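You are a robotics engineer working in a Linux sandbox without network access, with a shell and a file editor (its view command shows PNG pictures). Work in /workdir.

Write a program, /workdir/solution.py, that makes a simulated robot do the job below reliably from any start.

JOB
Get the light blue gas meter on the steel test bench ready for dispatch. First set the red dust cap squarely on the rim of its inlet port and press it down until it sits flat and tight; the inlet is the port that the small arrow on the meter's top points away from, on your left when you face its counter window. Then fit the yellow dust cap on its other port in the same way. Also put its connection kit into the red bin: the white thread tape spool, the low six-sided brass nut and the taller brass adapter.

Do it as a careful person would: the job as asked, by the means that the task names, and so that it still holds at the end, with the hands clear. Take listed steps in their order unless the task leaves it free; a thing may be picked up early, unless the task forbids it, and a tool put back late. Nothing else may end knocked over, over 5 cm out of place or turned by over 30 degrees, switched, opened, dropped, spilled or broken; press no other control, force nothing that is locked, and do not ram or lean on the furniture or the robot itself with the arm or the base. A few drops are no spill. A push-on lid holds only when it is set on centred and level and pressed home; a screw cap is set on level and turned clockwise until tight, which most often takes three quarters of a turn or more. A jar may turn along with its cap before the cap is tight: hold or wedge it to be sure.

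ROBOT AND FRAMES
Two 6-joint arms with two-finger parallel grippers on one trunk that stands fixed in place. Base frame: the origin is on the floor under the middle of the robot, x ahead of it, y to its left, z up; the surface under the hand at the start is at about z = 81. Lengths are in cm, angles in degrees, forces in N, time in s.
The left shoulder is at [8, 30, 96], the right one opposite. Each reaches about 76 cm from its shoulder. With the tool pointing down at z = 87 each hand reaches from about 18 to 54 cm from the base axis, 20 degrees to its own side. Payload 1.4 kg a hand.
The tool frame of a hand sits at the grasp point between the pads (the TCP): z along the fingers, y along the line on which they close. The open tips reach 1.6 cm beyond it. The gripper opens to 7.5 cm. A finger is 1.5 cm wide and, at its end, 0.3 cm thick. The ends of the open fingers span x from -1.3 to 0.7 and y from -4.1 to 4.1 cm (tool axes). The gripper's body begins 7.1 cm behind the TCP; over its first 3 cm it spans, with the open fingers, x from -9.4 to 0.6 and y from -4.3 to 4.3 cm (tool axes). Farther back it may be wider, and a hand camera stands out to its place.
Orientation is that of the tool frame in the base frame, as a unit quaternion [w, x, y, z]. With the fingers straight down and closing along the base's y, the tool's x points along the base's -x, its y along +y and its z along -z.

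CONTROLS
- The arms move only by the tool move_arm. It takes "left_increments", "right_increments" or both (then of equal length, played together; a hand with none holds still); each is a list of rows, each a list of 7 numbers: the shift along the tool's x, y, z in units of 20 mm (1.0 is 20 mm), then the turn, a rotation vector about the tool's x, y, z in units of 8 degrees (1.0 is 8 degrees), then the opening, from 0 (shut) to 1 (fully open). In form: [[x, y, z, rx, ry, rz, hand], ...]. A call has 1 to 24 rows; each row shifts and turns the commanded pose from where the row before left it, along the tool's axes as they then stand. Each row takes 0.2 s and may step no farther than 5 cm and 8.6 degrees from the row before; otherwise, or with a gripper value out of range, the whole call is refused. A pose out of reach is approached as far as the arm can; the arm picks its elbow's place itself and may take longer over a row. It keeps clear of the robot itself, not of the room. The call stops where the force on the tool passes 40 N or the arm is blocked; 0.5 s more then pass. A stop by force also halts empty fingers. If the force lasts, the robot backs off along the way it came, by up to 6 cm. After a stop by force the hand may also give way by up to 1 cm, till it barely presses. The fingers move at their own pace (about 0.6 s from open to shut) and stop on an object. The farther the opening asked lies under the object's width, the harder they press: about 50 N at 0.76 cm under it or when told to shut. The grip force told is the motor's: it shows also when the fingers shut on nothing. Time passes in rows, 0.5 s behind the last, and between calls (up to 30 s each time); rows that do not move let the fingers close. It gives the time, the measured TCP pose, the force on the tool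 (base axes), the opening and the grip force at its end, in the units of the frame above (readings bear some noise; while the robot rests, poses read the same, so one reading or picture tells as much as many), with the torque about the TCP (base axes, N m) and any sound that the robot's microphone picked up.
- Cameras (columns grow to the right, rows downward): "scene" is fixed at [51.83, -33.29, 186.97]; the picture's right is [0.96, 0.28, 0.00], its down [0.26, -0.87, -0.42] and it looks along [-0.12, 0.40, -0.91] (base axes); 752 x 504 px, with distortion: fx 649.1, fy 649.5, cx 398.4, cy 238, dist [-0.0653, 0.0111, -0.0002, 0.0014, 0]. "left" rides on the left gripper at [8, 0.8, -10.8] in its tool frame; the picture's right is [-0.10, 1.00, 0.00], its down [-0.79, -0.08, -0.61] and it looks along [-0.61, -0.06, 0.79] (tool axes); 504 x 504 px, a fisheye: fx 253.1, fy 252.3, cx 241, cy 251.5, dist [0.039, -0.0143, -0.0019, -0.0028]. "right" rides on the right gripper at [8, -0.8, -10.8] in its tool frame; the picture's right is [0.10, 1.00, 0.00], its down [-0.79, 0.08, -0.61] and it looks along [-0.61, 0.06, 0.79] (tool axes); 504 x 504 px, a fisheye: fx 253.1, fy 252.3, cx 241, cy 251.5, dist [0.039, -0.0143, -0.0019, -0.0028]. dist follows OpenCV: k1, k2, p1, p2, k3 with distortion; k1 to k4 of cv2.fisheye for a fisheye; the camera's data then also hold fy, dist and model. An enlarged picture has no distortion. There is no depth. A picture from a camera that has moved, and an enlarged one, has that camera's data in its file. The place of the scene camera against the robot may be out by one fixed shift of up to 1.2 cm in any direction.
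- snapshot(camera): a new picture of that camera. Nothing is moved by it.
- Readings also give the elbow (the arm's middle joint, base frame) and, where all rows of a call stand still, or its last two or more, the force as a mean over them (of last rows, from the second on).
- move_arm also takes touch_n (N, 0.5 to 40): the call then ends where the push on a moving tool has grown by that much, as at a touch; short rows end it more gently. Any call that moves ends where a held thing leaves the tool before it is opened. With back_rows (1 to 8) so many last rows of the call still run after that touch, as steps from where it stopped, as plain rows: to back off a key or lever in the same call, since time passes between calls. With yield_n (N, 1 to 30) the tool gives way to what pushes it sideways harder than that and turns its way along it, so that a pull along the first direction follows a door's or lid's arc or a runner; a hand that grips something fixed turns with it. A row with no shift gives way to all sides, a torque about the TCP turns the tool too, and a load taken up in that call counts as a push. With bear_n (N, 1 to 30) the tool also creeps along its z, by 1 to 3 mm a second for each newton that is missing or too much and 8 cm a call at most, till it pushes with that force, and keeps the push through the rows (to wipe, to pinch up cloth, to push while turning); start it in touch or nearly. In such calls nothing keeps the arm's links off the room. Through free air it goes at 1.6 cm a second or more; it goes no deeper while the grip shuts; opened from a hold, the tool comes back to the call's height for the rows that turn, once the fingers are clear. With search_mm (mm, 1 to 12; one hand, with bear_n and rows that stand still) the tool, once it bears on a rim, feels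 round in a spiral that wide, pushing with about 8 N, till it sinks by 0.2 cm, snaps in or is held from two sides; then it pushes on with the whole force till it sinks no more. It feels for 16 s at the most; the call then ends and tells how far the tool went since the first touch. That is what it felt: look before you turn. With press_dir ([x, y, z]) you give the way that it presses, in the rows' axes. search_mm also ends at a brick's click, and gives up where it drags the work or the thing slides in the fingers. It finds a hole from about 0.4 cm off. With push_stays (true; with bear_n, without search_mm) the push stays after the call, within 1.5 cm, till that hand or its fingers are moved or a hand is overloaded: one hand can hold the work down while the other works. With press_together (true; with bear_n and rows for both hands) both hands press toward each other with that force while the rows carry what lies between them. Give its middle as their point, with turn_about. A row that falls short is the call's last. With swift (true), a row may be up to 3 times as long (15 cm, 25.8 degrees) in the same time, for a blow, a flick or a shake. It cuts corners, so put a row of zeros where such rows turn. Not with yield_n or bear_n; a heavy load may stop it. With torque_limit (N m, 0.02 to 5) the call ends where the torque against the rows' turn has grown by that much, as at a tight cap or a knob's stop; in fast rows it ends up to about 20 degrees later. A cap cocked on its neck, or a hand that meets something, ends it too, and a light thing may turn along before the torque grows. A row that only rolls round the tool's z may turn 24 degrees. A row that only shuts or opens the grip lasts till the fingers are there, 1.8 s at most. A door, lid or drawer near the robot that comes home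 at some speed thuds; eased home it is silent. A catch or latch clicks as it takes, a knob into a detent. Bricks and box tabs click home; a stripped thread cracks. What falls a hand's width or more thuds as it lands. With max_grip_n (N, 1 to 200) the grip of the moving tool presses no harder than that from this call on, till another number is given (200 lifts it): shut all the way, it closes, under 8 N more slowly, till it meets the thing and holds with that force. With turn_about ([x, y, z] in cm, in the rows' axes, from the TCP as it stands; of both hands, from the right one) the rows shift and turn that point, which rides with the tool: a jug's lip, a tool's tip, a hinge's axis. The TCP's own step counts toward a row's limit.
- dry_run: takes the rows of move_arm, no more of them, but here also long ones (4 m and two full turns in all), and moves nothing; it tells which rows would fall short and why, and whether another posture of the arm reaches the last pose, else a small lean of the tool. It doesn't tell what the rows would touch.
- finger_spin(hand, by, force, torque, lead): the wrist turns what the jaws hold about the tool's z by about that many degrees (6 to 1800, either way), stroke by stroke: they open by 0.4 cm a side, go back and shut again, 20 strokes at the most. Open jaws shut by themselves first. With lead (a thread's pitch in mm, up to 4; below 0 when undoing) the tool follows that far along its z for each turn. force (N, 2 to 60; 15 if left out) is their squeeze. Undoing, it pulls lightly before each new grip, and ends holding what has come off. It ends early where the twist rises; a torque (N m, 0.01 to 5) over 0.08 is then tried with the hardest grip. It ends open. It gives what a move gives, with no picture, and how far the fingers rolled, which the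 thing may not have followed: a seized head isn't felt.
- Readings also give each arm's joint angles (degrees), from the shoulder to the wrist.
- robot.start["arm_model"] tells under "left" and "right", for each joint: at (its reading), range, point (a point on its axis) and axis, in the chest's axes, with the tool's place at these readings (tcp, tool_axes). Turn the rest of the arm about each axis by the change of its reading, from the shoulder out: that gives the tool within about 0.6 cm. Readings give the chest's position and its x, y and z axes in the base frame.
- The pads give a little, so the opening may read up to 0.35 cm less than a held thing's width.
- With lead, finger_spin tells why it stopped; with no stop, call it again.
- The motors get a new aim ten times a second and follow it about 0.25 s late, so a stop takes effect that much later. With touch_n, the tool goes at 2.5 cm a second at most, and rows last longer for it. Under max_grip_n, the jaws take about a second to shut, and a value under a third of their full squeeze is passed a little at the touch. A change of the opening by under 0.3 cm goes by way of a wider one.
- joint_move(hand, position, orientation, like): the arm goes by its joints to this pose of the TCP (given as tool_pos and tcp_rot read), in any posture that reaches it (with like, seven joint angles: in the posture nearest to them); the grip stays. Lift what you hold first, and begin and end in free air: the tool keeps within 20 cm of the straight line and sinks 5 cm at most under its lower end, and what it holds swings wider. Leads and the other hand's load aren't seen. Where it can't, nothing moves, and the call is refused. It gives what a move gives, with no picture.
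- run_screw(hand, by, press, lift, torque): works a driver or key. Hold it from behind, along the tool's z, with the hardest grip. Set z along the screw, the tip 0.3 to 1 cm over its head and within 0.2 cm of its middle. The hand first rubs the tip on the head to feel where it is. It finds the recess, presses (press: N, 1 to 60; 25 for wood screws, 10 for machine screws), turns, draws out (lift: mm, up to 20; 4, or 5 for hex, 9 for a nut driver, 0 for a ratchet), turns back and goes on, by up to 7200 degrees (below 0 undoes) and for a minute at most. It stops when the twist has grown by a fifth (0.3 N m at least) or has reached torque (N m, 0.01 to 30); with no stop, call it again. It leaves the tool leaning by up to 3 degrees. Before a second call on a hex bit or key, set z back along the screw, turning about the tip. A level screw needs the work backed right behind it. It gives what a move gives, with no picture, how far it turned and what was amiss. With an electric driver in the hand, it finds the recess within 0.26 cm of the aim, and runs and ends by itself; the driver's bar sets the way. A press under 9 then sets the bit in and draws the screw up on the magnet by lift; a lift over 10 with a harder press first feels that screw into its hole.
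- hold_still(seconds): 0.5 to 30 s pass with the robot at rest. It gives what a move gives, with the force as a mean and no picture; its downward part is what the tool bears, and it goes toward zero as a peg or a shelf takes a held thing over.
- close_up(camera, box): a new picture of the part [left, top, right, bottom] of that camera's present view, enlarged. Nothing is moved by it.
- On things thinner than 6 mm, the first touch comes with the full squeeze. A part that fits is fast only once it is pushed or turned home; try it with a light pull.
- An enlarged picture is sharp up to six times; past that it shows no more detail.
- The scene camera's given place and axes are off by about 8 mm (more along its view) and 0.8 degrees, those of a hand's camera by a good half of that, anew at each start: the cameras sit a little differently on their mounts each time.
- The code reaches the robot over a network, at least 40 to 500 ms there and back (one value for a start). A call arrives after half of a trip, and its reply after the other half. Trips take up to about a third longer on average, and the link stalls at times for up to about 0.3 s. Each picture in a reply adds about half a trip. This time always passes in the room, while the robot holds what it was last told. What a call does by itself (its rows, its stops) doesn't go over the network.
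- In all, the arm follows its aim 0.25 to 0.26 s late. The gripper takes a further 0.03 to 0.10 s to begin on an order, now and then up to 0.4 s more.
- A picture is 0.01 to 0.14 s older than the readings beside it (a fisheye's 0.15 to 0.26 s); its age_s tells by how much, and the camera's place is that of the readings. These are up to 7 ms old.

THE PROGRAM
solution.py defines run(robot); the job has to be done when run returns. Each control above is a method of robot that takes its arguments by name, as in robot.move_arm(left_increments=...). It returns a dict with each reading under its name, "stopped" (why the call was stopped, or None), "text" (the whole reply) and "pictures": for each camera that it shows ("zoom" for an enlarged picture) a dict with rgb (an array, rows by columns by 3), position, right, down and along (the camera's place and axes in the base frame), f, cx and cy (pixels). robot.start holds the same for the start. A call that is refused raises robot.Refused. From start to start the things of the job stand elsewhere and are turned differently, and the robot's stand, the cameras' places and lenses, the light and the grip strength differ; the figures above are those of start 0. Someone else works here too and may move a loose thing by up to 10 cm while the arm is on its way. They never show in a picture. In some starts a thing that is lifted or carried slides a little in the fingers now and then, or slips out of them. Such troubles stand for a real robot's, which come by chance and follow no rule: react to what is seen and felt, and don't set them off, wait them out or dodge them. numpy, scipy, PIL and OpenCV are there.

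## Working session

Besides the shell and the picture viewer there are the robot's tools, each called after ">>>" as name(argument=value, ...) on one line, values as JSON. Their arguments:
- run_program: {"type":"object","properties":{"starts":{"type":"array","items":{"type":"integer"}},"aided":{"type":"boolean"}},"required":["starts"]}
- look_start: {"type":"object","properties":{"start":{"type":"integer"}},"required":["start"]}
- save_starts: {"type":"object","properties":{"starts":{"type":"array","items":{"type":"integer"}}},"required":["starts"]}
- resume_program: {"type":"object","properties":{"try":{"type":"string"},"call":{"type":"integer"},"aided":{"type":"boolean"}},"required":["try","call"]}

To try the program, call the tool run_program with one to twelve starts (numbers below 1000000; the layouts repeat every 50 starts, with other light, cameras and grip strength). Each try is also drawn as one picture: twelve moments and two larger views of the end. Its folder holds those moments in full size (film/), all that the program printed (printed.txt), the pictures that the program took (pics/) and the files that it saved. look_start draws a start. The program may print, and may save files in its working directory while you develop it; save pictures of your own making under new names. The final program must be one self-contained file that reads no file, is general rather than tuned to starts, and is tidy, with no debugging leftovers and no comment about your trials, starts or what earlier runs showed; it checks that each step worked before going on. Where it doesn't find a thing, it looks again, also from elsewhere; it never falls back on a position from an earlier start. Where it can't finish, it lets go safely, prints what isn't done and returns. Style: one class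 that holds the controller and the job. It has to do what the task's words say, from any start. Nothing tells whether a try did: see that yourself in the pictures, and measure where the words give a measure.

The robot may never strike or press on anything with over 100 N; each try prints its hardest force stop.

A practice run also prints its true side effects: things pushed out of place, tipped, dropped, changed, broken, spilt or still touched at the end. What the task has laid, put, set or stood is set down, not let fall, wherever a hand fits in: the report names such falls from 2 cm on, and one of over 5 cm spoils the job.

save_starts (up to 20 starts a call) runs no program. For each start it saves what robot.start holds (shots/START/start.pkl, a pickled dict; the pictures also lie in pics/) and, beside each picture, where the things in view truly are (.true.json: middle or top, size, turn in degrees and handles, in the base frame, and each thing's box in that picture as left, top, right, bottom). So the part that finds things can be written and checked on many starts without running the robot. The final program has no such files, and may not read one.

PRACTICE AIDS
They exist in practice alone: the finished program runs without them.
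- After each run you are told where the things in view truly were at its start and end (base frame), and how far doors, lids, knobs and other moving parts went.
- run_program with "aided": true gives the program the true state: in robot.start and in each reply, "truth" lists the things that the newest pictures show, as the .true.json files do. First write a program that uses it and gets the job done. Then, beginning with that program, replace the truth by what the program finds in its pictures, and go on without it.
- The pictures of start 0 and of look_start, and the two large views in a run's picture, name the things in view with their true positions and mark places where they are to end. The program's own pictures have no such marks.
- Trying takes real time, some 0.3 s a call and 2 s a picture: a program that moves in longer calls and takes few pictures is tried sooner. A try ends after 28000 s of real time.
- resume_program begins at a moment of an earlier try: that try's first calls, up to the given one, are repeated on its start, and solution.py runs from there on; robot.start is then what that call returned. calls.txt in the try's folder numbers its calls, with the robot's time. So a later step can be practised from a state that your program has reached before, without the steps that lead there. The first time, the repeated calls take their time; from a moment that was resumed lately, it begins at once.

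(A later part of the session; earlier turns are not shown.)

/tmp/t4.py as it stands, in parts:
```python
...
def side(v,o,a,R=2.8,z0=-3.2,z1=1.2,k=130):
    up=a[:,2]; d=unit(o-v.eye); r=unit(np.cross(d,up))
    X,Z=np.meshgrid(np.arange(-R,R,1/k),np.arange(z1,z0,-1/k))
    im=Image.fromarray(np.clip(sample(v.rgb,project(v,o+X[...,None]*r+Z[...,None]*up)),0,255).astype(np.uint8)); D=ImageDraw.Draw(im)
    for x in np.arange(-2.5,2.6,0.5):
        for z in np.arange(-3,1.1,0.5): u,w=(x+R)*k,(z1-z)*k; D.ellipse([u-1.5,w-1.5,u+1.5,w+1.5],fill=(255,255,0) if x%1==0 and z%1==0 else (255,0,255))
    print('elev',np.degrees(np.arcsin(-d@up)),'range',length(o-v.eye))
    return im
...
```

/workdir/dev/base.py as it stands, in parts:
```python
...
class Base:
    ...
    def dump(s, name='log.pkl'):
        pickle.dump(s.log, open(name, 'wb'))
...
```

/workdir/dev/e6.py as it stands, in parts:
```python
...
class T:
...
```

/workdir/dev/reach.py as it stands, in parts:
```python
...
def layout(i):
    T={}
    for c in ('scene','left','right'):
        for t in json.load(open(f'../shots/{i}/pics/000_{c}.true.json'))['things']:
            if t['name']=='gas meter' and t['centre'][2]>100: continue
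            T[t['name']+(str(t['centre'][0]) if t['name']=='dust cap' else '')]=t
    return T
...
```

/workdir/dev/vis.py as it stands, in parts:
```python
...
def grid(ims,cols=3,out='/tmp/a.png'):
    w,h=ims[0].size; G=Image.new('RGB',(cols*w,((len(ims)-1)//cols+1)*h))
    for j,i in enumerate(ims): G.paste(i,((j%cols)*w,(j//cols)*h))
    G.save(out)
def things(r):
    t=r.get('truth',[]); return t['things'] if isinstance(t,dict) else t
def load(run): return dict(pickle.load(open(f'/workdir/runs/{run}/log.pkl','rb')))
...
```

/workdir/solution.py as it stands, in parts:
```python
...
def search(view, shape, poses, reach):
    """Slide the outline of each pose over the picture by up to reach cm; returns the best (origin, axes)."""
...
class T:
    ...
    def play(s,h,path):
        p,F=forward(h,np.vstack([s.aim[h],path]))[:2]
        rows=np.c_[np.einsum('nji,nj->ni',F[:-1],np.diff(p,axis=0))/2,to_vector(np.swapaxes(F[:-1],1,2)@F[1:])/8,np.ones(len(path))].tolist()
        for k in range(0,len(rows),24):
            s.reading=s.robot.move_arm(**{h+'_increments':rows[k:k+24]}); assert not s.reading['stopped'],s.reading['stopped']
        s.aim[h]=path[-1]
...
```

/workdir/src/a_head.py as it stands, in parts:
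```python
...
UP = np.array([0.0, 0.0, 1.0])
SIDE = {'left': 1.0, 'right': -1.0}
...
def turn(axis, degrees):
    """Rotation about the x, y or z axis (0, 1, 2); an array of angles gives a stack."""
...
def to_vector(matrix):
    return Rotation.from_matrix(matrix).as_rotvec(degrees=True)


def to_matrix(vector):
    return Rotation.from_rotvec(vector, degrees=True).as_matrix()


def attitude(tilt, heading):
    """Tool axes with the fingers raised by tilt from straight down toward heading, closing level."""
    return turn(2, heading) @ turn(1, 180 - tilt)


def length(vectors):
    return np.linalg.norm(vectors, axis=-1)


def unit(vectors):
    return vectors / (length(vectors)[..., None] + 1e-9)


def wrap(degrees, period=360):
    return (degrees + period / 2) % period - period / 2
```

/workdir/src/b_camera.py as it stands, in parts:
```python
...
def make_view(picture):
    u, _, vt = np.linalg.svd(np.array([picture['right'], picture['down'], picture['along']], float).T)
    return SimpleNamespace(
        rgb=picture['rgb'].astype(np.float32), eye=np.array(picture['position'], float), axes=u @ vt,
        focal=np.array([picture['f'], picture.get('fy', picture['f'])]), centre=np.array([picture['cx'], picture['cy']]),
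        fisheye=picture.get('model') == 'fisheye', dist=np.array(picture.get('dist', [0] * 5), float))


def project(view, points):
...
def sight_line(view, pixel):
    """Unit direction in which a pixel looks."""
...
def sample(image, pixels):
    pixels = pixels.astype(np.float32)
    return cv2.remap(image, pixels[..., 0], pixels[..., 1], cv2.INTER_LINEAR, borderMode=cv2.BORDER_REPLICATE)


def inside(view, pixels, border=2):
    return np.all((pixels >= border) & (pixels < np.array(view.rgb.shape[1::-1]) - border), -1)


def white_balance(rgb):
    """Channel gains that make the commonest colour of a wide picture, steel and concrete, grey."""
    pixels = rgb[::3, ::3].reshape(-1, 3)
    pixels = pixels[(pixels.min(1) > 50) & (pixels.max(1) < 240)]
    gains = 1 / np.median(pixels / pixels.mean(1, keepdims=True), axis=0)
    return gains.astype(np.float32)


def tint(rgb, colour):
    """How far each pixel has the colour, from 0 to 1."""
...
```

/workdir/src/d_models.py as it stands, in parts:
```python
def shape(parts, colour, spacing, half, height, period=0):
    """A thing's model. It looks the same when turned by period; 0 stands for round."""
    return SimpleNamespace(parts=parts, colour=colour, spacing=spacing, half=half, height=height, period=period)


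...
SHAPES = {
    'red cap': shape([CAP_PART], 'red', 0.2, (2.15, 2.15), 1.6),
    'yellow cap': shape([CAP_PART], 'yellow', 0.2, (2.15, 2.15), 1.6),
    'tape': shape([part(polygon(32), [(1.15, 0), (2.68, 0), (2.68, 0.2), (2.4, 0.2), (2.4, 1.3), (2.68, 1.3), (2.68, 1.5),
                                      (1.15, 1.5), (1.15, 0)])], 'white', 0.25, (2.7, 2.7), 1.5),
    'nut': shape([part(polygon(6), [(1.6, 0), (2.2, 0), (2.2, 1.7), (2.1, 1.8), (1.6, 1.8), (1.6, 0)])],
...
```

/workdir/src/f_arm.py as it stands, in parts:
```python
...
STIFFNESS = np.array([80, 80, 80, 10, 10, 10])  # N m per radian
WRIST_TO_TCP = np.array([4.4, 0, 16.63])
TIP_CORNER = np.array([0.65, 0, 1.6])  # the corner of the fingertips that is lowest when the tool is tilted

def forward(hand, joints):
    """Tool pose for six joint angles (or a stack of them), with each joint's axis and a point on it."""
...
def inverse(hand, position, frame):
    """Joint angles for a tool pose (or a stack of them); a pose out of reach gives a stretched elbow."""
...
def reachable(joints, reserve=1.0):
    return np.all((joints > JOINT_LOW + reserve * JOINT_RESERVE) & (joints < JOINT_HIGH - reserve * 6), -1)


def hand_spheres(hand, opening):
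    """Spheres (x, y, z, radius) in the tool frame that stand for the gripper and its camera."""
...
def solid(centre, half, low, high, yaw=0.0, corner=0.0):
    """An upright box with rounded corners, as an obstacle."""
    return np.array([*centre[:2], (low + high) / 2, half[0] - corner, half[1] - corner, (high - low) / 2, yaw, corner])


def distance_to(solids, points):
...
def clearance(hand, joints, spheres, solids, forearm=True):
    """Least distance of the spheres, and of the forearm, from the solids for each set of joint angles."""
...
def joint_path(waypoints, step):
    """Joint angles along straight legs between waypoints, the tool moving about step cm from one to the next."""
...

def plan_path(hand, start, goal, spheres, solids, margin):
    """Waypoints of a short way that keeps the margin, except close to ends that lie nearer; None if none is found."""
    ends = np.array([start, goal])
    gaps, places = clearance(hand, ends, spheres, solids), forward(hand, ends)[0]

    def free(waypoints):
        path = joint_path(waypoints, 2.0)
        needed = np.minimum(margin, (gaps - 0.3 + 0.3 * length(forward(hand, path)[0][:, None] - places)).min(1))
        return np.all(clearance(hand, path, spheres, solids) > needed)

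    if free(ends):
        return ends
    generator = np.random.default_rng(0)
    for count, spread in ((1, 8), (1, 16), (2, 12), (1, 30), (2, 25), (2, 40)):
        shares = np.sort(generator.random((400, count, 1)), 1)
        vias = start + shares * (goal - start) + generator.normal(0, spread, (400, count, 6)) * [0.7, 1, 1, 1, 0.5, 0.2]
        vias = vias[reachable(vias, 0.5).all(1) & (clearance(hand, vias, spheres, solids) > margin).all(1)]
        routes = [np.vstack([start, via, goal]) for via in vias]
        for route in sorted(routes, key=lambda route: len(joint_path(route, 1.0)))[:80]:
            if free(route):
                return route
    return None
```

```bash
cd /workdir
cat > src/e_spot.py <<'E'

# ---------------------------------------------------------------- reading pictures

def disk(radius):
    reach = int(radius / PLAN_CELL) + 1
    x, y = np.mgrid[-reach:reach + 1, -reach:reach + 1] * PLAN_CELL
    kernel = (np.hypot(x, y) <= radius).astype(np.float32)
    return kernel / kernel.sum()


def spots(view, shape, level, count):
    """Places where a thing whose origin is at this level may stand, the likeliest first."""
    x, y = np.meshgrid(np.arange(28, 88, PLAN_CELL), np.arange(-65, 70, PLAN_CELL))
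    pixels = project(view, np.dstack([x, y, np.full_like(x, level + 0.6 * shape.height)]))
    seen = inside(view, pixels)
    plan = sample(view.rgb, pixels)
    radius = min(shape.half)
    if shape.colour == 'white':
        grey = cv2.GaussianBlur(plan.mean(-1), (0, 0), 0.7)
        slope = cv2.Sobel(grey, cv2.CV_32F, 1, 0) + 1j * cv2.Sobel(grey, cv2.CV_32F, 0, 1)
        doubled = slope ** 2 / (np.abs(slope) ** 2 + 12 ** 2) * seen
        offset = np.add.outer(1j * np.arange(-16, 17), np.arange(-16, 17)) * PLAN_CELL + 1e-6
        rings = sum(np.exp(-0.5 * ((np.abs(offset) - r) / 0.22) ** 2) for r in (radius, 0.43 * radius))
        kernel = rings / rings.sum() * (offset / np.abs(offset)) ** 2
        score = cv2.filter2D(doubled.real, -1, kernel.real) + cv2.filter2D(doubled.imag, -1, kernel.imag)
    else:
        amount = tint(plan, shape.colour) * seen
        score = cv2.filter2D(amount, -1, disk(radius)) - 0.8 * cv2.filter2D(amount, -1, disk(2.2 * radius))
    score = np.ascontiguousarray(score * seen)
    places = []
    for _ in range(count):
        _, best, _, (column, row) = cv2.minMaxLoc(score)
        if best < 0.08:
            break
        places.append(np.array([x[row, column], y[row, column], level]))
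        cv2.circle(score, (column, row), int(1.6 * radius / PLAN_CELL), 0, -1)
    return places


def arrow_match(view, origin, yaw):
    """How much better the mark 'IN >' on the meter's top reads along yaw than against it."""
    x, y = np.meshgrid(np.arange(-60, 61) / 20, np.arange(-32, 33) / 20)
    grey = sample(view.rgb, project(view, origin + np.dstack([x, y, 0 * x]) @ turn(2, yaw).T)).mean(-1)
    strokes = [[(-1.65, -0.5), (-1.65, 0.5)], [(-1.2, -0.5), (-1.2, 0.5), (-0.35, -0.5), (-0.35, 0.5)],
               [(0.95, 0.38), (1.75, 0), (0.95, -0.38)]]
    mark = np.full((41, 97), 255, np.uint8)
    cv2.polylines(mark, [np.rint(np.array(stroke) * 20 + [48, 20]).astype(np.int32) for stroke in strokes], False, 0, 3)
    mark = cv2.GaussianBlur(mark.astype(np.float32), (0, 0), 1.5)
    along, against = (cv2.matchTemplate(grey, m.copy(), cv2.TM_CCOEFF_NORMED).max() for m in (mark, mark[::-1, ::-1]))
    return along - against


def front_edge(view, near):
    """The x of the first long, sharp line across the way from a thing on the bench to the robot; None if none shows."""
    back, across = np.meshgrid(np.arange(0, 32, 0.15), np.arange(-16, 16, 0.4))
    lines = []
    for slant in np.linspace(-0.12, 0.12, 17):
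        pixels = project(view, np.dstack([near[0] - back + slant * across, near[1] + across, 0 * back + near[2]]))
        steps = np.abs(cv2.Sobel(np.sqrt(sample(view.rgb, pixels).mean(-1) + 10), cv2.CV_32F, 1, 0))
        sharp = cv2.dilate(steps, np.ones((1, 3))) > 2.0
        seen = inside(view, pixels)
        lines.append((sharp & seen).sum(0) / np.maximum(seen.sum(0), 35))
    found = np.flatnonzero(np.max(lines, 0) > 0.62)
    return near[0] - back[0, found[0]] - 0.3 if len(found) else None


def mount_error(camera, darkest, opening):
    """Shift, in the tool frame, that puts a hand camera where the fingertips' pixels say it is."""
    rows, sides = [], []
    for s in (1, -1):
        tip = TIP_CORNER + [0, s * (opening / 2 + 0.15), 0]
        corner = np.rint(project(camera, tip)).astype(int) - 25
        patch = cv2.resize(darkest[corner[1]:corner[1] + 70, corner[0]:corner[0] + 50], None, fx=4, fy=4)
        level = (np.percentile(patch[200:], 10) + np.median(patch[:80])) / 2
        labels = cv2.connectedComponents(cv2.morphologyEx(np.uint8(patch < level), cv2.MORPH_OPEN, np.ones((5, 5))))[1]
        v, u = np.nonzero(labels == np.bincount(labels[-1], minlength=2)[1:].argmax() + 1)
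        if not len(v):
            return np.zeros(3)
        ray = sight_line(camera, corner + (np.array([u[v < v.min() + 4].mean(), v.min()]) - 1.5) / 4)
        rows.append(np.eye(3) - np.outer(ray, ray))
        sides.append(rows[-1] @ (tip - camera.eye))
    shift, misfit = np.linalg.lstsq(np.vstack(rows), np.concatenate(sides), rcond=None)[:2]
    return shift if length(shift) < 1.2 and misfit[0] < 0.03 else np.zeros(3)

E
sed -i "s/^SIDE = .*/&\nPLAN_CELL = 0.2  # cm per pixel of a plan view/" src/a_head.py
cat > /tmp/t7.py <<'E'
import sys,time; sys.path.insert(0,'/workdir/dev')
from vis import *
import os; os.chdir('/workdir/dev')
from reach import layout
def tool_pose(r,h):
    w,x,y,z=r[h+'_tcp_rot']; return np.array(r[h+'_tool_pos']),Rotation.from_quat([x,y,z,w]).as_matrix()
A=[]
for i in range(20):
    S=pickle.load(open(f'../shots/{i}/start.pkl','rb')); T=layout(i); txt=f'{i:2d} '
    for h in SIDE:
        v=make_view(S['pictures'][h]); p,R=tool_pose(S,h); v.eye=R.T@(v.eye-p); v.axes=R.T@v.axes
        m=mount_error(v,v.rgb.mean(-1),S[h+'_opening']); txt+=f'{v.eye} {m} '
        if m.any(): A.append(m*[1,SIDE[h],1])
    v=make_view(S['pictures']['scene']); v.rgb*=white_balance(v.rgb)
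    caps=sorted([t for k,t in T.items() if 'dust' in k],key=lambda t:-t['centre'][0])
    for k,t,lev in (('meter',T['gas meter'],105.5),('bin',T['flat-cell bin'],81),('red cap',caps[0],81),('yellow cap',caps[-1],81),('tape',T['thread tape'],81),('nut',T['union nut'],81),('adapter',T['brass adapter'],81)):
        P=spots(v,SHAPES[k],lev,6); d=[length(p[:2]-t['centre'][:2]) for p in P]; j=np.argmin(d)
        txt+=f' {k[:3]} {j if d[j]<(8 if k in("meter","bin") else 4) else "-"}/{len(P)} {d[j]:.0f}'
    print(txt)
print(np.mean(A,0),np.std(A,0),len(A))
E
python /tmp/t7.py
```

```text
 0 [  8.04   0.86 -10.81] [-0.15 -0.08  0.41] [  7.95  -0.74 -10.77] [0.14 0.25 0.69]  met 0/6 2 bin 1/3 5 red -/6 41 yel -/6 49 tap 0/6 2 nut 5/6 1 ada 0/6 1
 1 [  7.68   0.75 -10.42] [0. 0. 0.] [  7.97  -0.89 -10.78] [0. 0. 0.]  met 0/6 3 bin 0/4 3 red 0/6 1 yel 5/6 1 tap -/6 21 nut 3/6 0 ada 0/6 0
 2 [  8.01   0.68 -10.83] [-0.06  0.21 -0.05] [  8.05  -0.77 -10.77] [-0.09 -0.02  0.67]  met 0/6 3 bin 0/4 4 red 0/6 3 yel -/6 24 tap 3/6 2 nut 4/6 2 ada 0/6 2
 3 [  7.92   0.74 -10.79] [ 0.04 -0.12 -0.2 ] [  8.01  -0.86 -10.79] [-0.12 -0.38  0.22]  met 0/6 2 bin 0/4 3 red 5/6 1 yel 2/6 1 tap 1/6 1 nut 5/6 1 ada 0/6 1
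 4 [  7.93   0.69 -10.84] [0.09 0.19 0.2 ] [  8.01  -0.85 -10.79] [0. 0. 0.]  met 0/4 4 bin 0/3 4 red 0/6 2 yel -/6 9 tap 0/6 2 nut 2/6 2 ada 0/6 2
 5 [  7.87   0.79 -10.83] [ 0.01 -0.16 -0.01] [  7.95  -0.81 -10.82] [ 0.4  -0.07  0.26]  met 0/6 4 bin 0/4 2 red 0/6 1 yel 0/6 1 tap 0/6 1 nut 4/6 1 ada 1/6 1
 6 [  8.02   0.65 -10.82] [ 0.02 -0.   -0.11] [  8.07  -0.74 -10.76] [-0.42  0.01 -0.06]  met 0/6 3 bin 0/4 1 red 0/6 2 yel 1/6 2 tap 2/6 1 nut 2/6 1 ada 0/6 1
 7 [  8.07   0.84 -10.83] [ 0.06 -0.05  0.37] [  7.94  -0.66 -10.78] [0. 0. 0.]  met 0/6 4 bin 0/3 0 red 0/6 3 yel 0/6 3 tap 0/6 3 nut 2/6 3 ada 1/6 3
 8 [  7.95   0.68 -10.82] [ 0.38  0.26 -0.53] [  8.05  -0.78 -10.79] [0. 0. 0.]  met 0/6 3 bin 0/3 2 red 0/6 1 yel 0/6 1 tap 0/6 1 nut 2/6 0 ada 1/6 1
 9 [  8.08   0.73 -10.82] [ 0.08  0.23 -0.27] [  8.01  -0.74 -10.79] [-0.51  0.2   0.07]  met 0/6 1 bin 0/5 3 red 0/6 4 yel 0/6 4 tap 0/6 4 nut -/6 17 ada -/6 5
10 [  7.95   0.68 -10.81] [ 0.44  0.3  -0.86] [  8.06  -0.82 -10.8 ] [-0.11  0.37  0.64]  met 0/6 2 bin 0/3 2 red 0/6 1 yel 0/6 1 tap 0/6 1 nut 2/6 1 ada -/6 9
11 [  7.92   0.88 -10.78] [0. 0. 0.] [  7.91  -0.79 -10.77] [-0.39  0.1   0.51]  met 0/5 5 bin 0/2 3 red 4/6 2 yel 0/6 2 tap 0/6 2 nut 2/6 2 ada 1/6 2
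12 [  7.98   0.65 -10.84] [0.02 0.05 0.39] [  8.04  -0.8  -10.73] [ 0.1   0.23 -0.16]  met 0/6 4 bin 0/4 3 red 1/6 3 yel 5/6 3 tap 0/6 2 nut -/6 8 ada 0/6 2
13 [  7.87   0.78 -10.82] [0. 0. 0.] [  7.96  -0.87 -10.79] [0. 0. 0.]  met 0/6 1 bin 0/3 5 red 0/6 2 yel 0/6 2 tap 0/6 2 nut 4/6 2 ada 1/6 2
14 [  7.92   0.82 -10.79] [-0.55  0.36  0.34] [  7.95  -0.85 -10.82] [-0.37 -0.25  0.41]  met 1/6 4 bin 0/4 2 red 0/6 2 yel -/6 24 tap 2/6 2 nut 1/6 2 ada 0/6 2
15 [  7.92   0.85 -10.83] [0.36 0.26 0.26] [  7.94  -0.85 -10.79] [-0.51  0.56  0.45]  met 0/6 5 bin 0/6 4 red 0/6 1 yel -/6 56 tap 0/6 0 nut 1/6 0 ada 0/6 0
16 [  7.87   0.87 -10.81] [-0.07  0.03  0.38] [  7.92  -0.84 -10.78] [-0.01 -0.05  0.5 ]  met 0/6 5 bin 0/5 2 red 0/6 2 yel -/6 14 tap 0/6 2 nut -/6 18 ada 0/6 2
17 [  8.02   0.68 -10.81] [-0.59  0.2   0.24] [  8.06  -0.78 -10.8 ] [-0.22  0.19  0.2 ]  met 0/6 3 bin 0/3 3 red 0/6 1 yel 0/6 1 tap 0/6 1 nut 2/6 1 ada 1/6 1
18 [  8.06   0.82 -10.85] [0. 0. 0.] [  7.96  -0.72 -10.8 ] [ 0.03  0.24 -0.59]  met 0/6 0 bin 0/5 5 red 0/6 3 yel 0/6 3 tap 0/6 3 nut 2/6 3 ada 1/6 3
19 [  7.93   0.69 -10.82] [-0.53  0.25  0.47] [  8.02  -0.81 -10.75] [-0.12 -0.04  0.16]  met 2/6 5 bin 0/2 3 red 4/6 1 yel 1/6 1 tap 0/6 1 nut 5/6 1 ada 0/6 1
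[-0.09  0.02  0.16] [0.28 0.22 0.37] 31
```

```bash
cd /workdir; python - <<'E'
s=open('src/e_spot.py').read()
a=s.index('def disk'); b=s.index('def spots')
s=s[:a]+'''def blurred(plan, radius):
    return cv2.GaussianBlur(plan, (0, 0), radius / PLAN_CELL)


'''+s[b:]
s=s.replace('''        score = cv2.filter2D(amount, -1, disk(radius)) - 0.8 * cv2.filter2D(amount, -1, disk(2.2 * radius))
''','''        reach = int((length(shape.half) + 1.2) / PLAN_CELL)
        ring = cv2.circle(np.zeros((2 * reach + 1,) * 2, np.uint8), (reach, reach), reach, 1)
        core = blurred(amount, 0.6 * radius)
        score = core * (1 - 0.75 * cv2.dilate(blurred(amount, 0.25 * radius), ring))
''').replace("grey = cv2.GaussianBlur(plan.mean(-1), (0, 0), 0.7)","grey = blurred(plan.mean(-1), 0.14)")
open('src/e_spot.py','w').write(s)
E
python /tmp/t7.py | cut -c1-3,85-
cat > src/g_job.py <<'E'

# ---------------------------------------------------------------- the job

class Job:
    """Moves the arms, keeps track of the things and does the job. A step that fails raises RuntimeError."""

    def __init__(self, robot):
        self.robot = robot
        self.reading = robot.start
        self.sounds = ''
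        self.aim = {hand: self.joints(hand) for hand in SIDE}  # the joint angles last commanded
        self.opening = dict.fromkeys(SIDE, FULL_OPENING)
        self.held = dict.fromkeys(SIDE)
        self.skew = {hand: np.eye(3) for hand in SIDE}  # the true tool axes in those that the motors tell
        self.doubt = {hand: 3.5 ** 2 * np.eye(3) for hand in SIDE}  # the covariance of the skew
        self.mount = {hand: np.zeros(3) for hand in SIDE}
        self.lenses = {camera: make_view(picture) for camera, picture in robot.start['pictures'].items()}
        self.gains = {}
        self.things = {}
        self.stowed = {}  # where the things in the bin lie, in the bin's own frame
        self.edge = None

    # ------------------------------------------------------------ moving

    def pose(self, hand):
        w, x, y, z = self.reading[hand + '_tcp_rot']
        return np.array(self.reading[hand + '_tool_pos']), Rotation.from_quat([x, y, z, w]).as_matrix()

    def joints(self, hand):
        return inverse(hand, *self.pose(hand))

    def play(self, hand, path):
        """Command the tool through the poses of these joint angles."""
        positions, frames = forward(hand, np.vstack([self.aim[hand], path]))[:2]
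        shifts = np.einsum('nji,nj->ni', frames[:-1], np.diff(positions, axis=0)) / 2
        turns = to_vector(np.swapaxes(frames[:-1], 1, 2) @ frames[1:]) / 8
        rows = np.c_[shifts, turns, np.full(len(path), self.opening[hand] / FULL_OPENING)].tolist()
        for first in range(0, len(rows), 24):
            self.reading = self.robot.move_arm(**{hand + '_increments': rows[first:first + 24]})
            self.sounds += ' '.join(line for line in self.reading['text'].splitlines() if line.startswith('heard'))
            lost = self.held[hand] and self.reading[hand + '_opening'] < self.held[hand].width - 1.0
            if self.reading['stopped'] or lost:
                self.aim[hand] = self.joints(hand)
                if lost:
                    name, self.held[hand] = self.held[hand].name, None
                    raise RuntimeError(f'the {name} slipped out of the fingers')
                raise RuntimeError(self.reading['stopped'])
        self.aim[hand] = path[-1]

    def set_fingers(self, hand, opening):
        self.opening[hand] = min(opening, FULL_OPENING)
        self.play(hand, [self.aim[hand]] * 4)

    def spheres(self, hand, opening):
        """The hand as it truly stands, with what it holds."""
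        spheres = hand_spheres(hand, opening)
        spheres[:, :3] = spheres[:, :3] @ self.skew[hand].T
        return spheres

    def load_spheres(self, name, offset, axis):
        """Spheres along the axis of a held thing."""
        radius, height = SHAPES[name].half[0], SHAPES[name].height
        return np.array([[*(offset + axis * z), radius] for z in (0.3, height - 0.3)])

    def solids(self, without=()):
        """What is known to stand in the room, the bench first."""
        edge = self.edge or 36
        back = max([edge + 27] + [thing.origin[0] + 9 for name, thing in self.things.items()]) if self.edge else 80
        solids = [solid((edge + 50, 0), (50, 150), 50, BENCH), solid((back + 20, 0), (20, 150), BENCH, 150),
                  solid((2, 0), (11, 38), 80, 95)]
        for name, thing in self.things.items():
            at, yaw, model = thing.origin, thing.yaw, SHAPES[name]
            place = lambda x, y: at + turn(2, yaw) @ [x, y, 0]
            if name == 'meter':
                solids += [solid(at, model.half, BENCH, at[2], yaw, 1.5), solid(at, (10.7, 7.7), at[2] - 15, at[2] - 12, yaw),
                           solid(place(0, -9), (7, 2), at[2] - 11, at[2] - 2.2, yaw)]
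                solids += [solid(place(x, 0), (2.2, 2.2), at[2], at[2] + 3.9, corner=2.2)
                           for port, x in PORTS.items() if port not in without]
            elif name == 'bin' and name in without:
                solids += [solid(place(x, y), half, BENCH, at[2] + top, yaw) for x, y, half, top in BIN_WALLS]
            elif name == 'bin':
                solids.append(solid(at, model.half, BENCH, at[2] + model.height, yaw))
            elif name not in without:
                solids.append(solid(at, model.half, at[2], at[2] + model.height, corner=model.half[0]))
        return solids

    def travel(self, hand, position, frame):
        """Go to a pose by a way that keeps clear of everything known."""
        spheres = self.spheres(hand, max(self.reading[hand + '_opening'], self.opening[hand]))
        held = self.held[hand]
        if held:
            spheres = np.vstack([spheres, self.load_spheres(held.name, held.offset, held.axis)])
        goal = inverse(hand, position, frame)
        if not reachable(goal, 0.3):
            raise RuntimeError('a pose is out of reach')
        for margin, nearest in ((3.5, self.edge + 1 if held and self.edge else 0), (3.5, 0), (1.5, 0)):
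            route = plan_path(hand, self.joints(hand), goal, spheres, self.solids(), margin, nearest)
            if route is not None:
                break
        else:
            raise RuntimeError('there is no free way')
        self.play(hand, np.vstack([joint_path([self.aim[hand], *route[1:]], 2.3), goal]))
        if np.abs(self.joints(hand) - goal).max() > 3:
            self.aim[hand] = self.joints(hand)
            raise RuntimeError('the arm did not arrive')

    def creep(self, hand, position, frame, tolerance=0.12, calls=6):
        """Go straight to a nearby pose and close in on it, taking up each joint's friction."""
        if not reachable(inverse(hand, position, frame), 0.3):
            raise RuntimeError('a pose is out of reach')
        before, wanted = None, np.zeros(6)
        for _ in range(calls):
            joints = self.joints(hand)
            here, axes, joint_axes, joint_points = forward(hand, joints)
            miss = np.r_[position - here, to_vector(frame @ axes.T)] * [1, 1, 0.5, 0.03, 0.03, 0.03]
            if length(miss[:3]) < tolerance and length(miss[3:]) < 0.04:
                break
            lead = self.aim[hand] - joints
            if before is None:
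                shares = np.linspace(0, 1, int(length(miss * [1, 1, 2, 6, 6, 6])) + 2)[1:, None]
                line = inverse(hand, here + shares * (position - here), to_matrix(shares * miss[3:] / 0.03) @ axes)
                change, stuck = line[-1] - joints, 0
            else:
                jacobian = np.c_[np.radians(np.cross(joint_axes, here - joint_points)) * [1, 1, 0.5], joint_axes * 0.03].T
                change = np.linalg.solve(jacobian.T @ jacobian + 0.05 ** 2 * np.eye(6), jacobian.T @ miss)
                damping = np.where(change * lead < 0, 0.15, 0.04)
                change = 0.85 * np.linalg.solve(jacobian.T @ jacobian + np.diag(damping ** 2), jacobian.T @ miss)
                stuck = (np.abs(joints - before) < 0.3 * np.abs(wanted)) & (change * wanted > 0)
                line = joint_path([joints, joints + change], 1.0)
            way = np.sign(change)
            push = np.maximum(way * lead + 0.25 * stuck * FRICTION, FRICTION * (0.8 if before is None else 0.5))
            lead = np.clip(np.where(np.abs(change) > 0.025, way * push, lead), -MOST_LEAD, MOST_LEAD)
            before, wanted = joints, change
            self.play(hand, joint_path([self.aim[hand], *(line + lead)], 2.3))

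    def rise(self, hand, height):
        """Lift the tool straight up, by less where the arm cannot reach that high."""
        position, frame = self.pose(hand)
        for step in np.arange(height, 0, -1):
            if reachable(inverse(hand, position + step * UP, frame), 0.35):
                self.creep(hand, position + step * UP, frame, calls=1)
                return

    def park(self, hand):
        self.travel(hand, PARKED * [1, SIDE[hand], 1], attitude(0, 45 * SIDE[hand]))

    # ------------------------------------------------------------ choosing poses

    def grips(self, hand, name):
        """For each of TILTS, at heading 0: the tool's axes, and the way from the TCP to the origin of a gripped thing."""
        frames = attitude(TILTS, 0)
        levers = frames @ PAD
        levers[:, 2] = (frames @ TIP_CORNER)[:, 2] - GRIP_HEIGHT[name]
        return frames @ self.skew[hand].T, levers

    def present_grip(self, hand):
        """The same for the thing in the hand, held upright."""
        held = self.held[hand]
        across = unit(np.array([0, 1, 0]) - held.axis[1] * held.axis)
        frame = np.array([np.cross(across, held.axis), across, held.axis])
        return frame[None], (frame @ held.offset)[None]

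    def rate(self, hand, grips, target, opening, without, rises):
        """Score each grip at each of HEADINGS by the room that the hand has on its way down to the target."""
        swings = turn(2, HEADINGS)
        frames = swings @ grips[0][:, None]
        positions = target - np.einsum('hij,gj->ghi', swings, grips[1])
        spheres = self.spheres(hand, opening)
        bench, *others = self.solids(without)
        joints = [inverse(hand, positions + rise * UP, frames) for rise in rises]
        room = np.where(reachable(joints[0]) & reachable(joints[-1], 0.6), 2.0, -9.0)
        for angles in joints:
            live = room > -1
            room[live] = np.minimum.reduce([room[live], clearance(hand, angles[live], spheres, others),
                                            clearance(hand, angles[live], spheres[spheres[:, 2] < -7.5], [bench])])
        return SimpleNamespace(positions=positions, frames=frames, score=room - 0.004 * np.abs(joints[0][..., 4] - 90))

    def best(self, rating, what):
        index = np.unravel_index(rating.score.argmax(), rating.score.shape)
        if rating.score[index] < LEAST_ROOM:
            raise RuntimeError(f'there is no room for the hand at the {what}')
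        return rating.positions[index], rating.frames[index]

    def viewpoint(self, hand, name, attempt):
        """A pose from which the hand's camera sees a thing well; each attempt looks from another side."""
        model = SHAPES[name]
        target = self.things[name].origin + UP * model.height / 2
        radial = np.degrees(np.arctan2(target[1] - 30 * SIDE[hand], target[0] - 6))
        wanted_slope, wanted_range = {'meter': (28, 24), 'bin': (48, 28)}.get(name, (48, 23))
        slope, below, swing, distance = (grid.ravel() for grid in np.meshgrid(
            np.arange(20, 71, 7), (14, 22, 30, 38), np.arange(-50, 51, 10), np.arange(20, 45, 4)))
        frames = attitude(52 - slope + below, radial + swing) @ self.skew[hand].T
        eyes = target + distance[:, None] * (turn(2, radial + swing) @ turn(1, slope))[..., 0] * -1
        positions = eyes - frames @ self.lenses[hand].eye
        joints = inverse(hand, positions, frames)
        cost = (np.abs(slope - wanted_slope) / 10 + np.abs(below - 22) / 12 + np.abs(distance - wanted_range) / 5
                + np.abs(swing - (0, 30, -30)[attempt % 3]) / 20 + 99 * ~reachable(joints, 0.6))
        cost += 2 * np.maximum(0, 6 - clearance(hand, joints, self.spheres(hand, FULL_OPENING), self.solids()))
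        if name != 'meter':
            hiding = self.solids(without=(name,))[1:] if name != 'bin' else self.solids()[1:2]
            cost += 3 * np.maximum(0, 2.5 - distance_to(hiding, np.linspace(eyes, target, 10)[:-1]).min(0))
        if self.held[hand] and self.edge:
            cost += np.maximum(0, self.edge + 2 - positions[:, 0]) / 2
        return positions[cost.argmin()], frames[cost.argmin()]

    # ------------------------------------------------------------ seeing

    def corrected(self, camera, view):
        """Put a hand camera's view where the camera truly is."""
        if camera in SIDE:
            lens = self.lenses[camera]
            frame = view.axes @ lens.axes.T
            view.pivot = view.eye - frame @ lens.eye
            frame = frame @ self.skew[camera]
            view.eye, view.axes = view.pivot + frame @ (lens.eye + self.mount[camera]), frame @ lens.axes
        return view

    def snapshot(self, camera):
        view = make_view(self.robot.snapshot(camera=camera)['pictures'][camera])
        view.rgb *= self.gains[camera]
        return self.corrected(camera, view)

    def close_up(self, camera, middle, radius):
        """An enlarged picture of a ball round a point; None if the point is out of the camera's view."""
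        whole = SimpleNamespace(**vars(self.lenses[camera]))
        if camera in SIDE:
            position, frame = self.pose(camera)
            whole.eye, whole.axes = position + frame @ whole.eye, frame @ whole.axes
        whole = self.corrected(camera, whole)
        if not inside(whole, project(whole, middle)):
            return None
        pixels = project(whole, middle + radius * np.vstack([whole.axes.T, -whole.axes.T]))
        box = np.clip([pixels.min(0), pixels.max(0)], 0, whole.rgb.shape[1::-1])
        view = make_view(self.robot.close_up(camera=camera, box=box.astype(int).ravel().tolist())['pictures']['zoom'])
        view.rgb *= self.gains[camera]
        return self.corrected(camera, view)

    def calibrate(self):
        """Park both arms out of the scene camera's way, and learn each camera's colours and each hand camera's mount."""
        for hand in SIDE:
            self.play(hand, joint_path([self.aim[hand], inverse(hand, CLEAR * [1, SIDE[hand], 1], attitude(0, 0))], 2.3))
            self.park(hand)
        for camera, first in self.lenses.items():
            self.gains[camera] = white_balance(first.rgb)
            if camera in SIDE:
                lens = make_view(self.robot.snapshot(camera=camera)['pictures'][camera])
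                position, frame = self.pose(camera)
                lens.eye, lens.axes = (lens.eye - position) @ frame, frame.T @ lens.axes
                darkest = np.maximum(first.rgb, lens.rgb).mean(-1)
                self.lenses[camera], self.mount[camera] = lens, mount_error(lens, darkest, self.reading[camera + '_opening'])

    def level(self, hand, view, fit):
        """Learn the hand's skew from how an upright thing seems to lean, and correct the fit by it."""
        frame = view.axes @ self.lenses[hand].axes.T
        lean = np.degrees(np.cross(fit.axes[:, 2], UP))[:2]
        noise = 0.6 ** 2 * np.eye(2) + (fit.axes @ fit.covariance[3:, 3:] @ fit.axes.T)[:2, :2]
        doubt = self.doubt[hand] + 0.7 ** 2 * np.eye(3)
        gain = doubt @ frame[:2].T @ np.linalg.inv(frame[:2] @ doubt @ frame[:2].T + noise)
        self.skew[hand] = self.skew[hand] @ to_matrix(gain @ lean)
        self.doubt[hand] = doubt - gain @ frame[:2] @ doubt
        correction = to_matrix(frame @ gain @ lean)
        for moved, point in ((fit, 'origin'), (view, 'eye')):
            setattr(moved, point, view.pivot + correction @ (getattr(moved, point) - view.pivot))
            moved.axes = correction @ moved.axes

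    def examine(self, name, camera, origin, yaw=None, reach=2.0):
        """Fit a thing's shape to a close-up of a place. Returns the fit, or None if the thing is not there."""
        model = SHAPES[name]
        view = self.close_up(camera, origin + UP * model.height / 2, length([*model.half, model.height / 2]) + 0.6 * reach)
        if view is None:
            return None
        if not model.period:
            yaws = [yaw or 0]
        else:
            yaws = np.arange(0, model.period, 7.5) if yaw is None else yaw + np.arange(-10, 11, 5)
        ranges = np.linspace(0.92, 1.08, 5) if camera in SIDE else [1]
        poses = [(view.eye + (origin - view.eye) * r, turn(2, y)) for r in ranges for y in yaws]
        fit = refine(view, model, *search(view, model, poses, reach), lean=4 if camera in SIDE else 0.5)
        fit.view = view
        if camera == 'scene':
            fit.origin = view.eye + (fit.origin - view.eye) * (origin[2] - view.eye[2]) / (fit.origin[2] - view.eye[2])
        plausible = fit.shown > 0.6 and fit.axes[2, 2] > 0.97 and abs(fit.origin[2] - origin[2]) < 2.5
        return fit if plausible and fit.support > LEAST_SUPPORT.get(name, 0.4) else None

    def record(self, name, camera, fit):
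        """Take a fit as the thing's place; False if it is the meter and its arrow cannot be read."""
        if camera in SIDE and name != 'bin':
            self.level(camera, fit.view, fit)
        yaw = np.degrees(np.arctan2(fit.axes[1, 0], fit.axes[0, 0]))
        if name == 'meter':
            match = arrow_match(fit.view, fit.origin, yaw)
            if abs(match) < 0.15:
                if name not in self.things:
                    return False
                match = 90 - abs(wrap(yaw - self.things[name].yaw))
            yaw += 0 if match > 0 else 180
        self.things[name] = SimpleNamespace(origin=fit.origin, yaw=yaw)
        if name == 'bin':
            for item, place in self.stowed.items():
                self.things[item].origin = fit.origin + turn(2, yaw) @ place
        return True

    def confirm(self, name, camera, reach=2.0):
        """Measure a thing anew where it was last seen; False if it is not there."""
        thing = self.things[name]
        fit = self.examine(name, camera, thing.origin, thing.yaw, reach)
        return bool(fit) and self.record(name, camera, fit)

    def scan(self, name, camera, view):
        """Search a whole picture for a thing."""
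        places = spots(view, SHAPES[name], BENCH + METER_HEIGHT * (name == 'meter'), 4)
        if name in self.things:
            places.sort(key=lambda place: length(place - self.things[name].origin))
        fits = []
        for place in places:
            fits += filter(None, [self.examine(name, camera, place, reach=1.5 + 0.5 * SHAPES[name].half[1])])
            if fits and fits[-1].support > LEAST_SUPPORT.get(name, 0.4) + 0.15:
                break
        return bool(fits) and self.record(name, camera, max(fits, key=lambda fit: fit.support))

    def survey(self, names):
        """Look for things with the scene camera and, failing that, along the bench with the hands' cameras."""
        for hand in SIDE:
            if not self.held[hand]:
                self.park(hand)
        view = self.snapshot('scene')
        missing = [name for name in names if not self.scan(name, 'scene', view)]
        for hand in SIDE:
            for position, tilt, heading in LOOKOUTS:
                if missing and not self.held[hand]:
                    self.travel(hand, np.array(position) * [1, SIDE[hand], 1], attitude(tilt, heading * SIDE[hand]))
                    view = self.snapshot(hand)
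                    missing = [name for name in missing if not self.scan(name, hand, view)]
            if not self.held[hand]:
                self.park(hand)

    def locate(self, name, hand):
        """Measure a thing from close by with a hand's camera, searching for it if it is not where it was."""
        self.make_way(hand)
        for attempt in range(3):
            if name in self.things:
                self.travel(hand, *self.viewpoint(hand, name, attempt))
                if self.confirm(name, hand, 4.0) or self.scan(name, hand, self.snapshot(hand)):
                    return
            self.survey([name])
        raise RuntimeError(f'the {name} is nowhere to be seen')

    def make_way(self, hand):
        for other in SIDE:
            if other != hand and length(self.pose(other)[0] - PARKED * [1, SIDE[other], 1]) > 4:
                self.park(other)

    def inspect_grip(self, hand):
        """See how the held cap sits between the fingers."""
        held = self.held[hand]
        position, frame = self.pose(hand)
        origin, model = position + frame @ held.offset, SHAPES[held.name]
        upright = frame @ self.present_grip(hand)[0][0].T
        view = self.close_up(hand, origin + upright[:, 2] * 0.8, 3.6)
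        poses = [(view.eye + (origin - view.eye) * r, upright @ turn(1, pivot))
                 for r in (0.94, 0.97, 1, 1.03, 1.06) for pivot in (0, -6, 6, -14, 14, -25, 25, -40, 40)]
        fit = refine(view, model, *search(view, model, poses, 1.2), lean=5)
        if fit.support < 0.4:
            raise RuntimeError(f'the {held.name} does not sit properly in the fingers')
        told = view.axes @ self.lenses[hand].axes.T @ self.skew[hand].T
        held.offset, held.axis = (fit.origin - view.pivot) @ told, fit.axes[:, 2] @ told

    # ------------------------------------------------------------ picking and putting

    def rate_pick(self, hand, name, origin):
        rating = self.rate(hand, self.grips(hand, name), origin, GRIP_WIDTH[name] + 2.4, (name,), (0, 2.5, 5, 8))
        if SHAPES[name].period and name == 'nut':
            rating.score -= 0.03 * np.abs(wrap(HEADINGS - self.things[name].yaw, 60))
        return rating

    def pick(self, hand, name, wishes):
        """Take up a thing that has just been located, with the tilt that suits both it and the wishes' scores."""
        tilt = None
        for look in range(3):
            rating = self.rate_pick(hand, name, self.things[name].origin)
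            if tilt is None or rating.score[tilt].max() < LEAST_ROOM:
                tilt = (np.minimum(rating.score.max(1), wishes) + 0.2 * wishes - 0.004 * TILTS).argmax()
            rating.score[np.arange(len(TILTS)) != tilt] = -9
            if look:
                rating.score -= 0.01 * length(to_vector(self.pose(hand)[1].T @ rating.frames[tilt]))
            position, frame = self.best(rating, name)
            hover = max(6.0, 3.6 + self.things[name].origin[2] - (position + frame @ self.lenses[hand].eye)[2])
            if look and length(self.pose(hand)[0] - position - hover * UP) < 1.5:
                break
            self.opening[hand] = min(GRIP_WIDTH[name] + 2.4, FULL_OPENING)
            self.travel(hand, position + hover * UP, frame)
            if not self.confirm(name, hand):
                raise RuntimeError(f'the {name} is no longer where it was')
        self.creep(hand, position + 3 * UP, frame, 0.2)
        self.creep(hand, position, frame)
        self.set_fingers(hand, 0)
        width = self.reading[hand + '_opening']
        if not GRIP_WIDTH[name] - 0.9 < width < 2 * SHAPES[name].half[0] + 0.3:
            raise RuntimeError(f'the fingers missed the {name}')
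        position, frame = self.pose(hand)
        origin = self.things.pop(name).origin
        self.held[hand] = SimpleNamespace(name=name, width=width, axis=frame[2], source=origin,
                                          offset=(origin - position) @ frame * [1, 0, 1])
        self.rise(hand, 6)

    def rate_puts(self, hand, name, grips, places):
        """Rate the grips for setting a thing down at each of the (origin, bonus) places."""
        ratings = []
        for origin, bonus in places:
            ratings.append(self.rate(hand, grips, origin, GRIP_WIDTH[name] + 0.7, ('bin', name), (0, 2, 5, 10)))
            ratings[-1].score = np.minimum(ratings[-1].score, 1.0) + bonus
        return SimpleNamespace(**{key: np.concatenate([vars(r)[key] for r in ratings], 1) for key in vars(ratings[0])})

    def bin_places(self, name):
        """Where a thing can stand in the bin: on a free part of the floor or squarely on the spool."""
        box, radius = self.things['bin'], SHAPES[name].half[0]
        places = []
        for x in np.arange(-3, 3.1, 1):
            for y in np.arange(-4.5, 4, 1):
                gaps = [length(place[:2] - [x, y]) - SHAPES[item].half[0] for item, place in self.stowed.items()]
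                gap = min([5.6 - abs(x), y + 7.5, 6.6 - y] + gaps) - radius
                if gap > 0.2:
                    places.append(([x, y, 0.3], min(gap - 0.8, 0) + 0.08 * y * (not self.stowed)))
        if name == 'nut' and 'tape' in self.stowed:
            places.append((self.stowed['tape'] + UP * SHAPES['tape'].height, 0))
        return [(box.origin + turn(2, box.yaw) @ place, bonus) for place, bonus in places]

    def bench_places(self, near):
        """Free places along the bench's front edge, those near a point preferred."""
        places = [np.array([self.edge + x, y, BENCH]) for x in (6, 11) for y in np.arange(-48, 49, 4)]
        return [(place, -0.01 * length(place - near)) for place in places if distance_to(self.solids()[1:], place) > 5]

    def put(self, hand, position, frame):
        """Lower the held thing from above until it stands, let go and lift the hand."""
        held = self.held[hand]
        self.creep(hand, position + 9 * UP, frame, 0.2, 3)
        self.creep(hand, position + 3 * UP, frame, 0.2, 3)
        self.creep(hand, position - 0.3 * UP, frame, 0.15, 3)
        if self.pose(hand)[0][2] > position[2] + 1.2:
            raise RuntimeError(f'something is in the way of the {held.name}')
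        self.let_go(hand, 0.7)
        self.things[held.name].origin = position + frame @ held.offset
        self.rise(hand, 11)

    def let_go(self, hand, gap):
        held, self.held[hand] = self.held[hand], None
        position, frame = self.pose(hand)
        self.things[held.name] = SimpleNamespace(origin=position + frame @ held.offset, yaw=0.0)
        self.set_fingers(hand, self.reading[hand + '_opening'] + 0.2 + gap)

    def put_on_bench(self, hand, places):
        name = self.held[hand].name
        position, frame = self.best(self.rate_puts(hand, name, self.present_grip(hand), places), 'bench')
        self.travel(hand, position + 9 * UP, frame)
        self.put(hand, position, frame)

    def nearest_hand(self, name):
        return 'left' if self.things[name].origin[1] > -3 else 'right'

    # ------------------------------------------------------------ the caps

    def port(self, port):
        """The middle of a port's foot on the meter's top."""
        meter = self.things['meter']
        return meter.origin + turn(2, meter.yaw) @ [PORTS[port], 0, 0]

    def rate_port(self, hand, port, grips):
        return self.rate(hand, grips, self.port(port) + UP * (RIM - SKIRT), 5.6, (port, *CAPS), (0, 2.5, 5))

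    def fetch_cap(self, cap, port):
        """Take up a cap with a hand and a tilt that reach the port, moving it to a better place first if need be."""
        self.locate('meter', 'right')
        wishes = {hand: self.rate_port(hand, port, self.grips(hand, cap)).score.max(1) - 0.06 * np.maximum(TILTS - 68, 0)
                  for hand in SIDE}
        hand = 'right' if wishes['right'].max() > min(0.8, wishes['left'].max() - 0.5) else 'left'
        if cap not in self.things:
            self.survey([cap])
        helper = self.nearest_hand(cap) if cap in self.things else hand
        self.locate(cap, helper)
        if self.edge is None:
            self.find_edge(helper, cap)

        def worth(origin):
            return np.minimum(self.rate_pick(hand, cap, origin).score.max(1), wishes[hand]).max()

        if worth(self.things[cap].origin) < min(0.6, wishes[hand].max() - 0.3):
            places = [(place, bonus + min(worth(place), 1.2) - 1.2) for place, bonus in self.bench_places(self.things[cap].origin)]
            self.pick(helper, cap, self.rate_puts(helper, cap, self.grips(helper, cap), places).score.max(1))
            self.put_on_bench(helper, places)
            self.locate(cap, hand)
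        elif helper != hand:
            self.locate(cap, hand)
        self.pick(hand, cap, wishes[hand])
        return hand

    def find_edge(self, hand, name):
        """Measure the bench's front edge from beside a thing that has just been located."""
        for attempt in range(1, 4):
            self.edge = front_edge(self.snapshot(hand), self.things[name].origin)
            if self.edge:
                return
            self.travel(hand, *self.viewpoint(hand, name, attempt))
        raise RuntimeError("the bench's front edge is not to be seen")

    def measure_port(self, hand, port):
        """Fit the port's thread in a close-up and shift the meter to match."""
        fit = self.examine('port', hand, self.port(port), self.things['meter'].yaw, 1.2)
        if not fit:
            raise RuntimeError(f'the {port} is not where it was')
        view, thread = fit.view, SHAPES['thread']
        poses = [(view.eye + (fit.origin - view.eye) * r, fit.axes) for r in np.linspace(0.96, 1.04, 7)]
        fit = refine(view, thread, *search(view, thread, poses, 0.15), lean=3)
        self.level(hand, view, fit)
        self.things['meter'].origin += fit.origin - self.port(port)

    def seat(self, hand, port):
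        """Set the held cap on the port, so that it sinks over the rim."""
        self.locate('meter', hand)
        self.inspect_grip(hand)
        position, frame = self.best(self.rate_port(hand, port, self.present_grip(hand)), port)
        ahead = np.cross(frame[:, 1], UP)
        heading = np.degrees(np.arctan2(ahead[1], ahead[0]))
        low = max(0.7, self.port(port)[2] + 2.6 - SKIRT - (position + frame @ self.lenses[hand].eye)[2])

        def over_rim(height, beyond=0.0):
            (upright,), (lever,) = self.present_grip(hand)
            target = self.port(port) + UP * (RIM + height) + unit(ahead) * beyond
            return target - turn(2, heading) @ lever, turn(2, heading) @ upright

        def height():
            here, axes = self.pose(hand)
            return (here + axes @ self.held[hand].offset - self.port(port))[2] - RIM

        self.travel(hand, *over_rim(max(low, 3.0)))
        self.measure_port(hand, port)
        for beyond in (0.05, 0.25, -0.2, 0.45):
            self.creep(hand, *over_rim(low, beyond))
            self.inspect_grip(hand)
            self.measure_port(hand, port)
            self.creep(hand, *over_rim(0.3, beyond), 0.05, 8)
            for back in (0, 0.2, 0.4):
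                self.creep(hand, *over_rim(-0.7, beyond - back), 0.1, 3)
                if height() < -0.45:
                    here, axes = self.pose(hand)
                    self.creep(hand, here - UP * (height() + SKIRT + 0.1), axes, 0.1, 3)
                    break
            if height() < -0.85:
                return
            self.rise(hand, 1.5)
        raise RuntimeError(f'the cap does not slip over the {port}')

    def press(self, hand, cap, port):
        """Press the middle of the seated cap with the shut fingertips until it snaps home."""
        frames = attitude(TILTS, 0)
        grips = frames @ self.skew[hand].T, frames @ TIP_CORNER
        for force in (18, 25, 32):
            rating = self.rate(hand, grips, self.things[cap].origin + UP * 1.6, 0.8, (port, cap), (0, 3))
            rating.score -= 0.01 * length(to_vector(self.pose(hand)[1].T @ rating.frames.reshape(-1, 3, 3))).reshape(len(TILTS), -1)
            rating.score -= 0.1 * np.maximum(TILTS - 74, 0)[:, None]
            position, frame = self.best(rating, cap)
            self.opening[hand] = 0.8
            self.creep(hand, position + 2.5 * UP, frame, 0.3, 2)
            self.creep(hand, position + 0.3 * UP, frame, 0.08)
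            self.creep(hand, position - 0.2 * UP, frame, calls=2)
            here, axes, joint_axes, joint_points = forward(hand, self.joints(hand))
            arms = np.cross(here + axes @ TIP_CORNER - joint_points, -UP) / 100
            stroke = np.degrees(np.sum(arms * joint_axes, 1) * force / STIFFNESS)
            shares = np.r_[np.linspace(0.1, 1, 10), 1, 1, 1, np.linspace(0.9, 0, 10)]
            self.play(hand, self.aim[hand] + shares[:, None] * stroke)
            self.rise(hand, 4)
            if 'snap' in self.sounds:
                return
        raise RuntimeError(f'the {cap} does not snap home')

    def fit_cap(self, cap, port):
        self.sounds = ''
        hand = self.fetch_cap(cap, port)
        self.seat(hand, port)
        self.let_go(hand, 1.2)
        self.rise(hand, 5)
        self.press(hand, cap, port)
        del self.things[cap]

    # ------------------------------------------------------------ the kit

    def stow(self, name):
        self.stowed.pop(name, None)
        if name not in self.things:
            self.survey([name])
        hand = self.nearest_hand(name) if name in self.things else 'left'
        self.locate('bin', hand)
        self.locate(name, hand)
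        self.pick(hand, name, self.rate_puts(hand, name, self.grips(hand, name), self.bin_places(name)).score.max(1))
        self.locate('bin', hand)
        for _ in range(2):
            position, frame = self.best(self.rate_puts(hand, name, self.present_grip(hand), self.bin_places(name)), 'bin')
            if length(self.pose(hand)[0] - position - 11 * UP) < 3:
                break
            self.travel(hand, position + 11 * UP, frame)
            if not self.confirm('bin', hand):
                raise RuntimeError('the bin is no longer where it was')
        position, frame = self.best(self.rate_puts(hand, name, self.present_grip(hand), self.bin_places(name)), 'bin')
        self.put(hand, position, frame)
        box = self.things['bin']
        self.stowed[name] = (self.things[name].origin - box.origin) @ turn(2, box.yaw)

    # ------------------------------------------------------------ the whole job

    def recover(self):
        """After a failed step: get both hands clear and empty, setting down what they hold."""
        for hand in SIDE:
            if length(self.pose(hand)[0] - PARKED * [1, SIDE[hand], 1]) < 4:
                continue
            try:
                if self.held[hand]:
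                    self.rise(hand, 6)
                    self.put_on_bench(hand, self.bench_places(self.held[hand].source))
                else:
                    self.set_fingers(hand, self.reading[hand + '_opening'] + 1.5)
                    self.rise(hand, 6)
            except RuntimeError as trouble:
                print(f'while getting clear: {trouble}')

    def attempt(self, what, step, *arguments):
        for _ in range(ATTEMPTS):
            try:
                step(*arguments)
                print('done:', what)
                return True
            except RuntimeError as trouble:
                print(f'{what}: {trouble}')
                self.recover()
        print('NOT DONE:', what)
        return False

    def run(self):
        self.calibrate()
        self.survey(['meter', 'bin', *CAPS, *KIT])
        for cap, port in CAPS.items():
            self.attempt(f'{cap} on the {port}', self.fit_cap, cap, port)
        for name in KIT:
            self.attempt(f'{name} into the bin', self.stow, name)
        for hand in SIDE:
            self.park(hand)


def run(robot):
    Job(robot).run()
E
python - <<'E'
s=open('/workdir/src/a_head.py').read()
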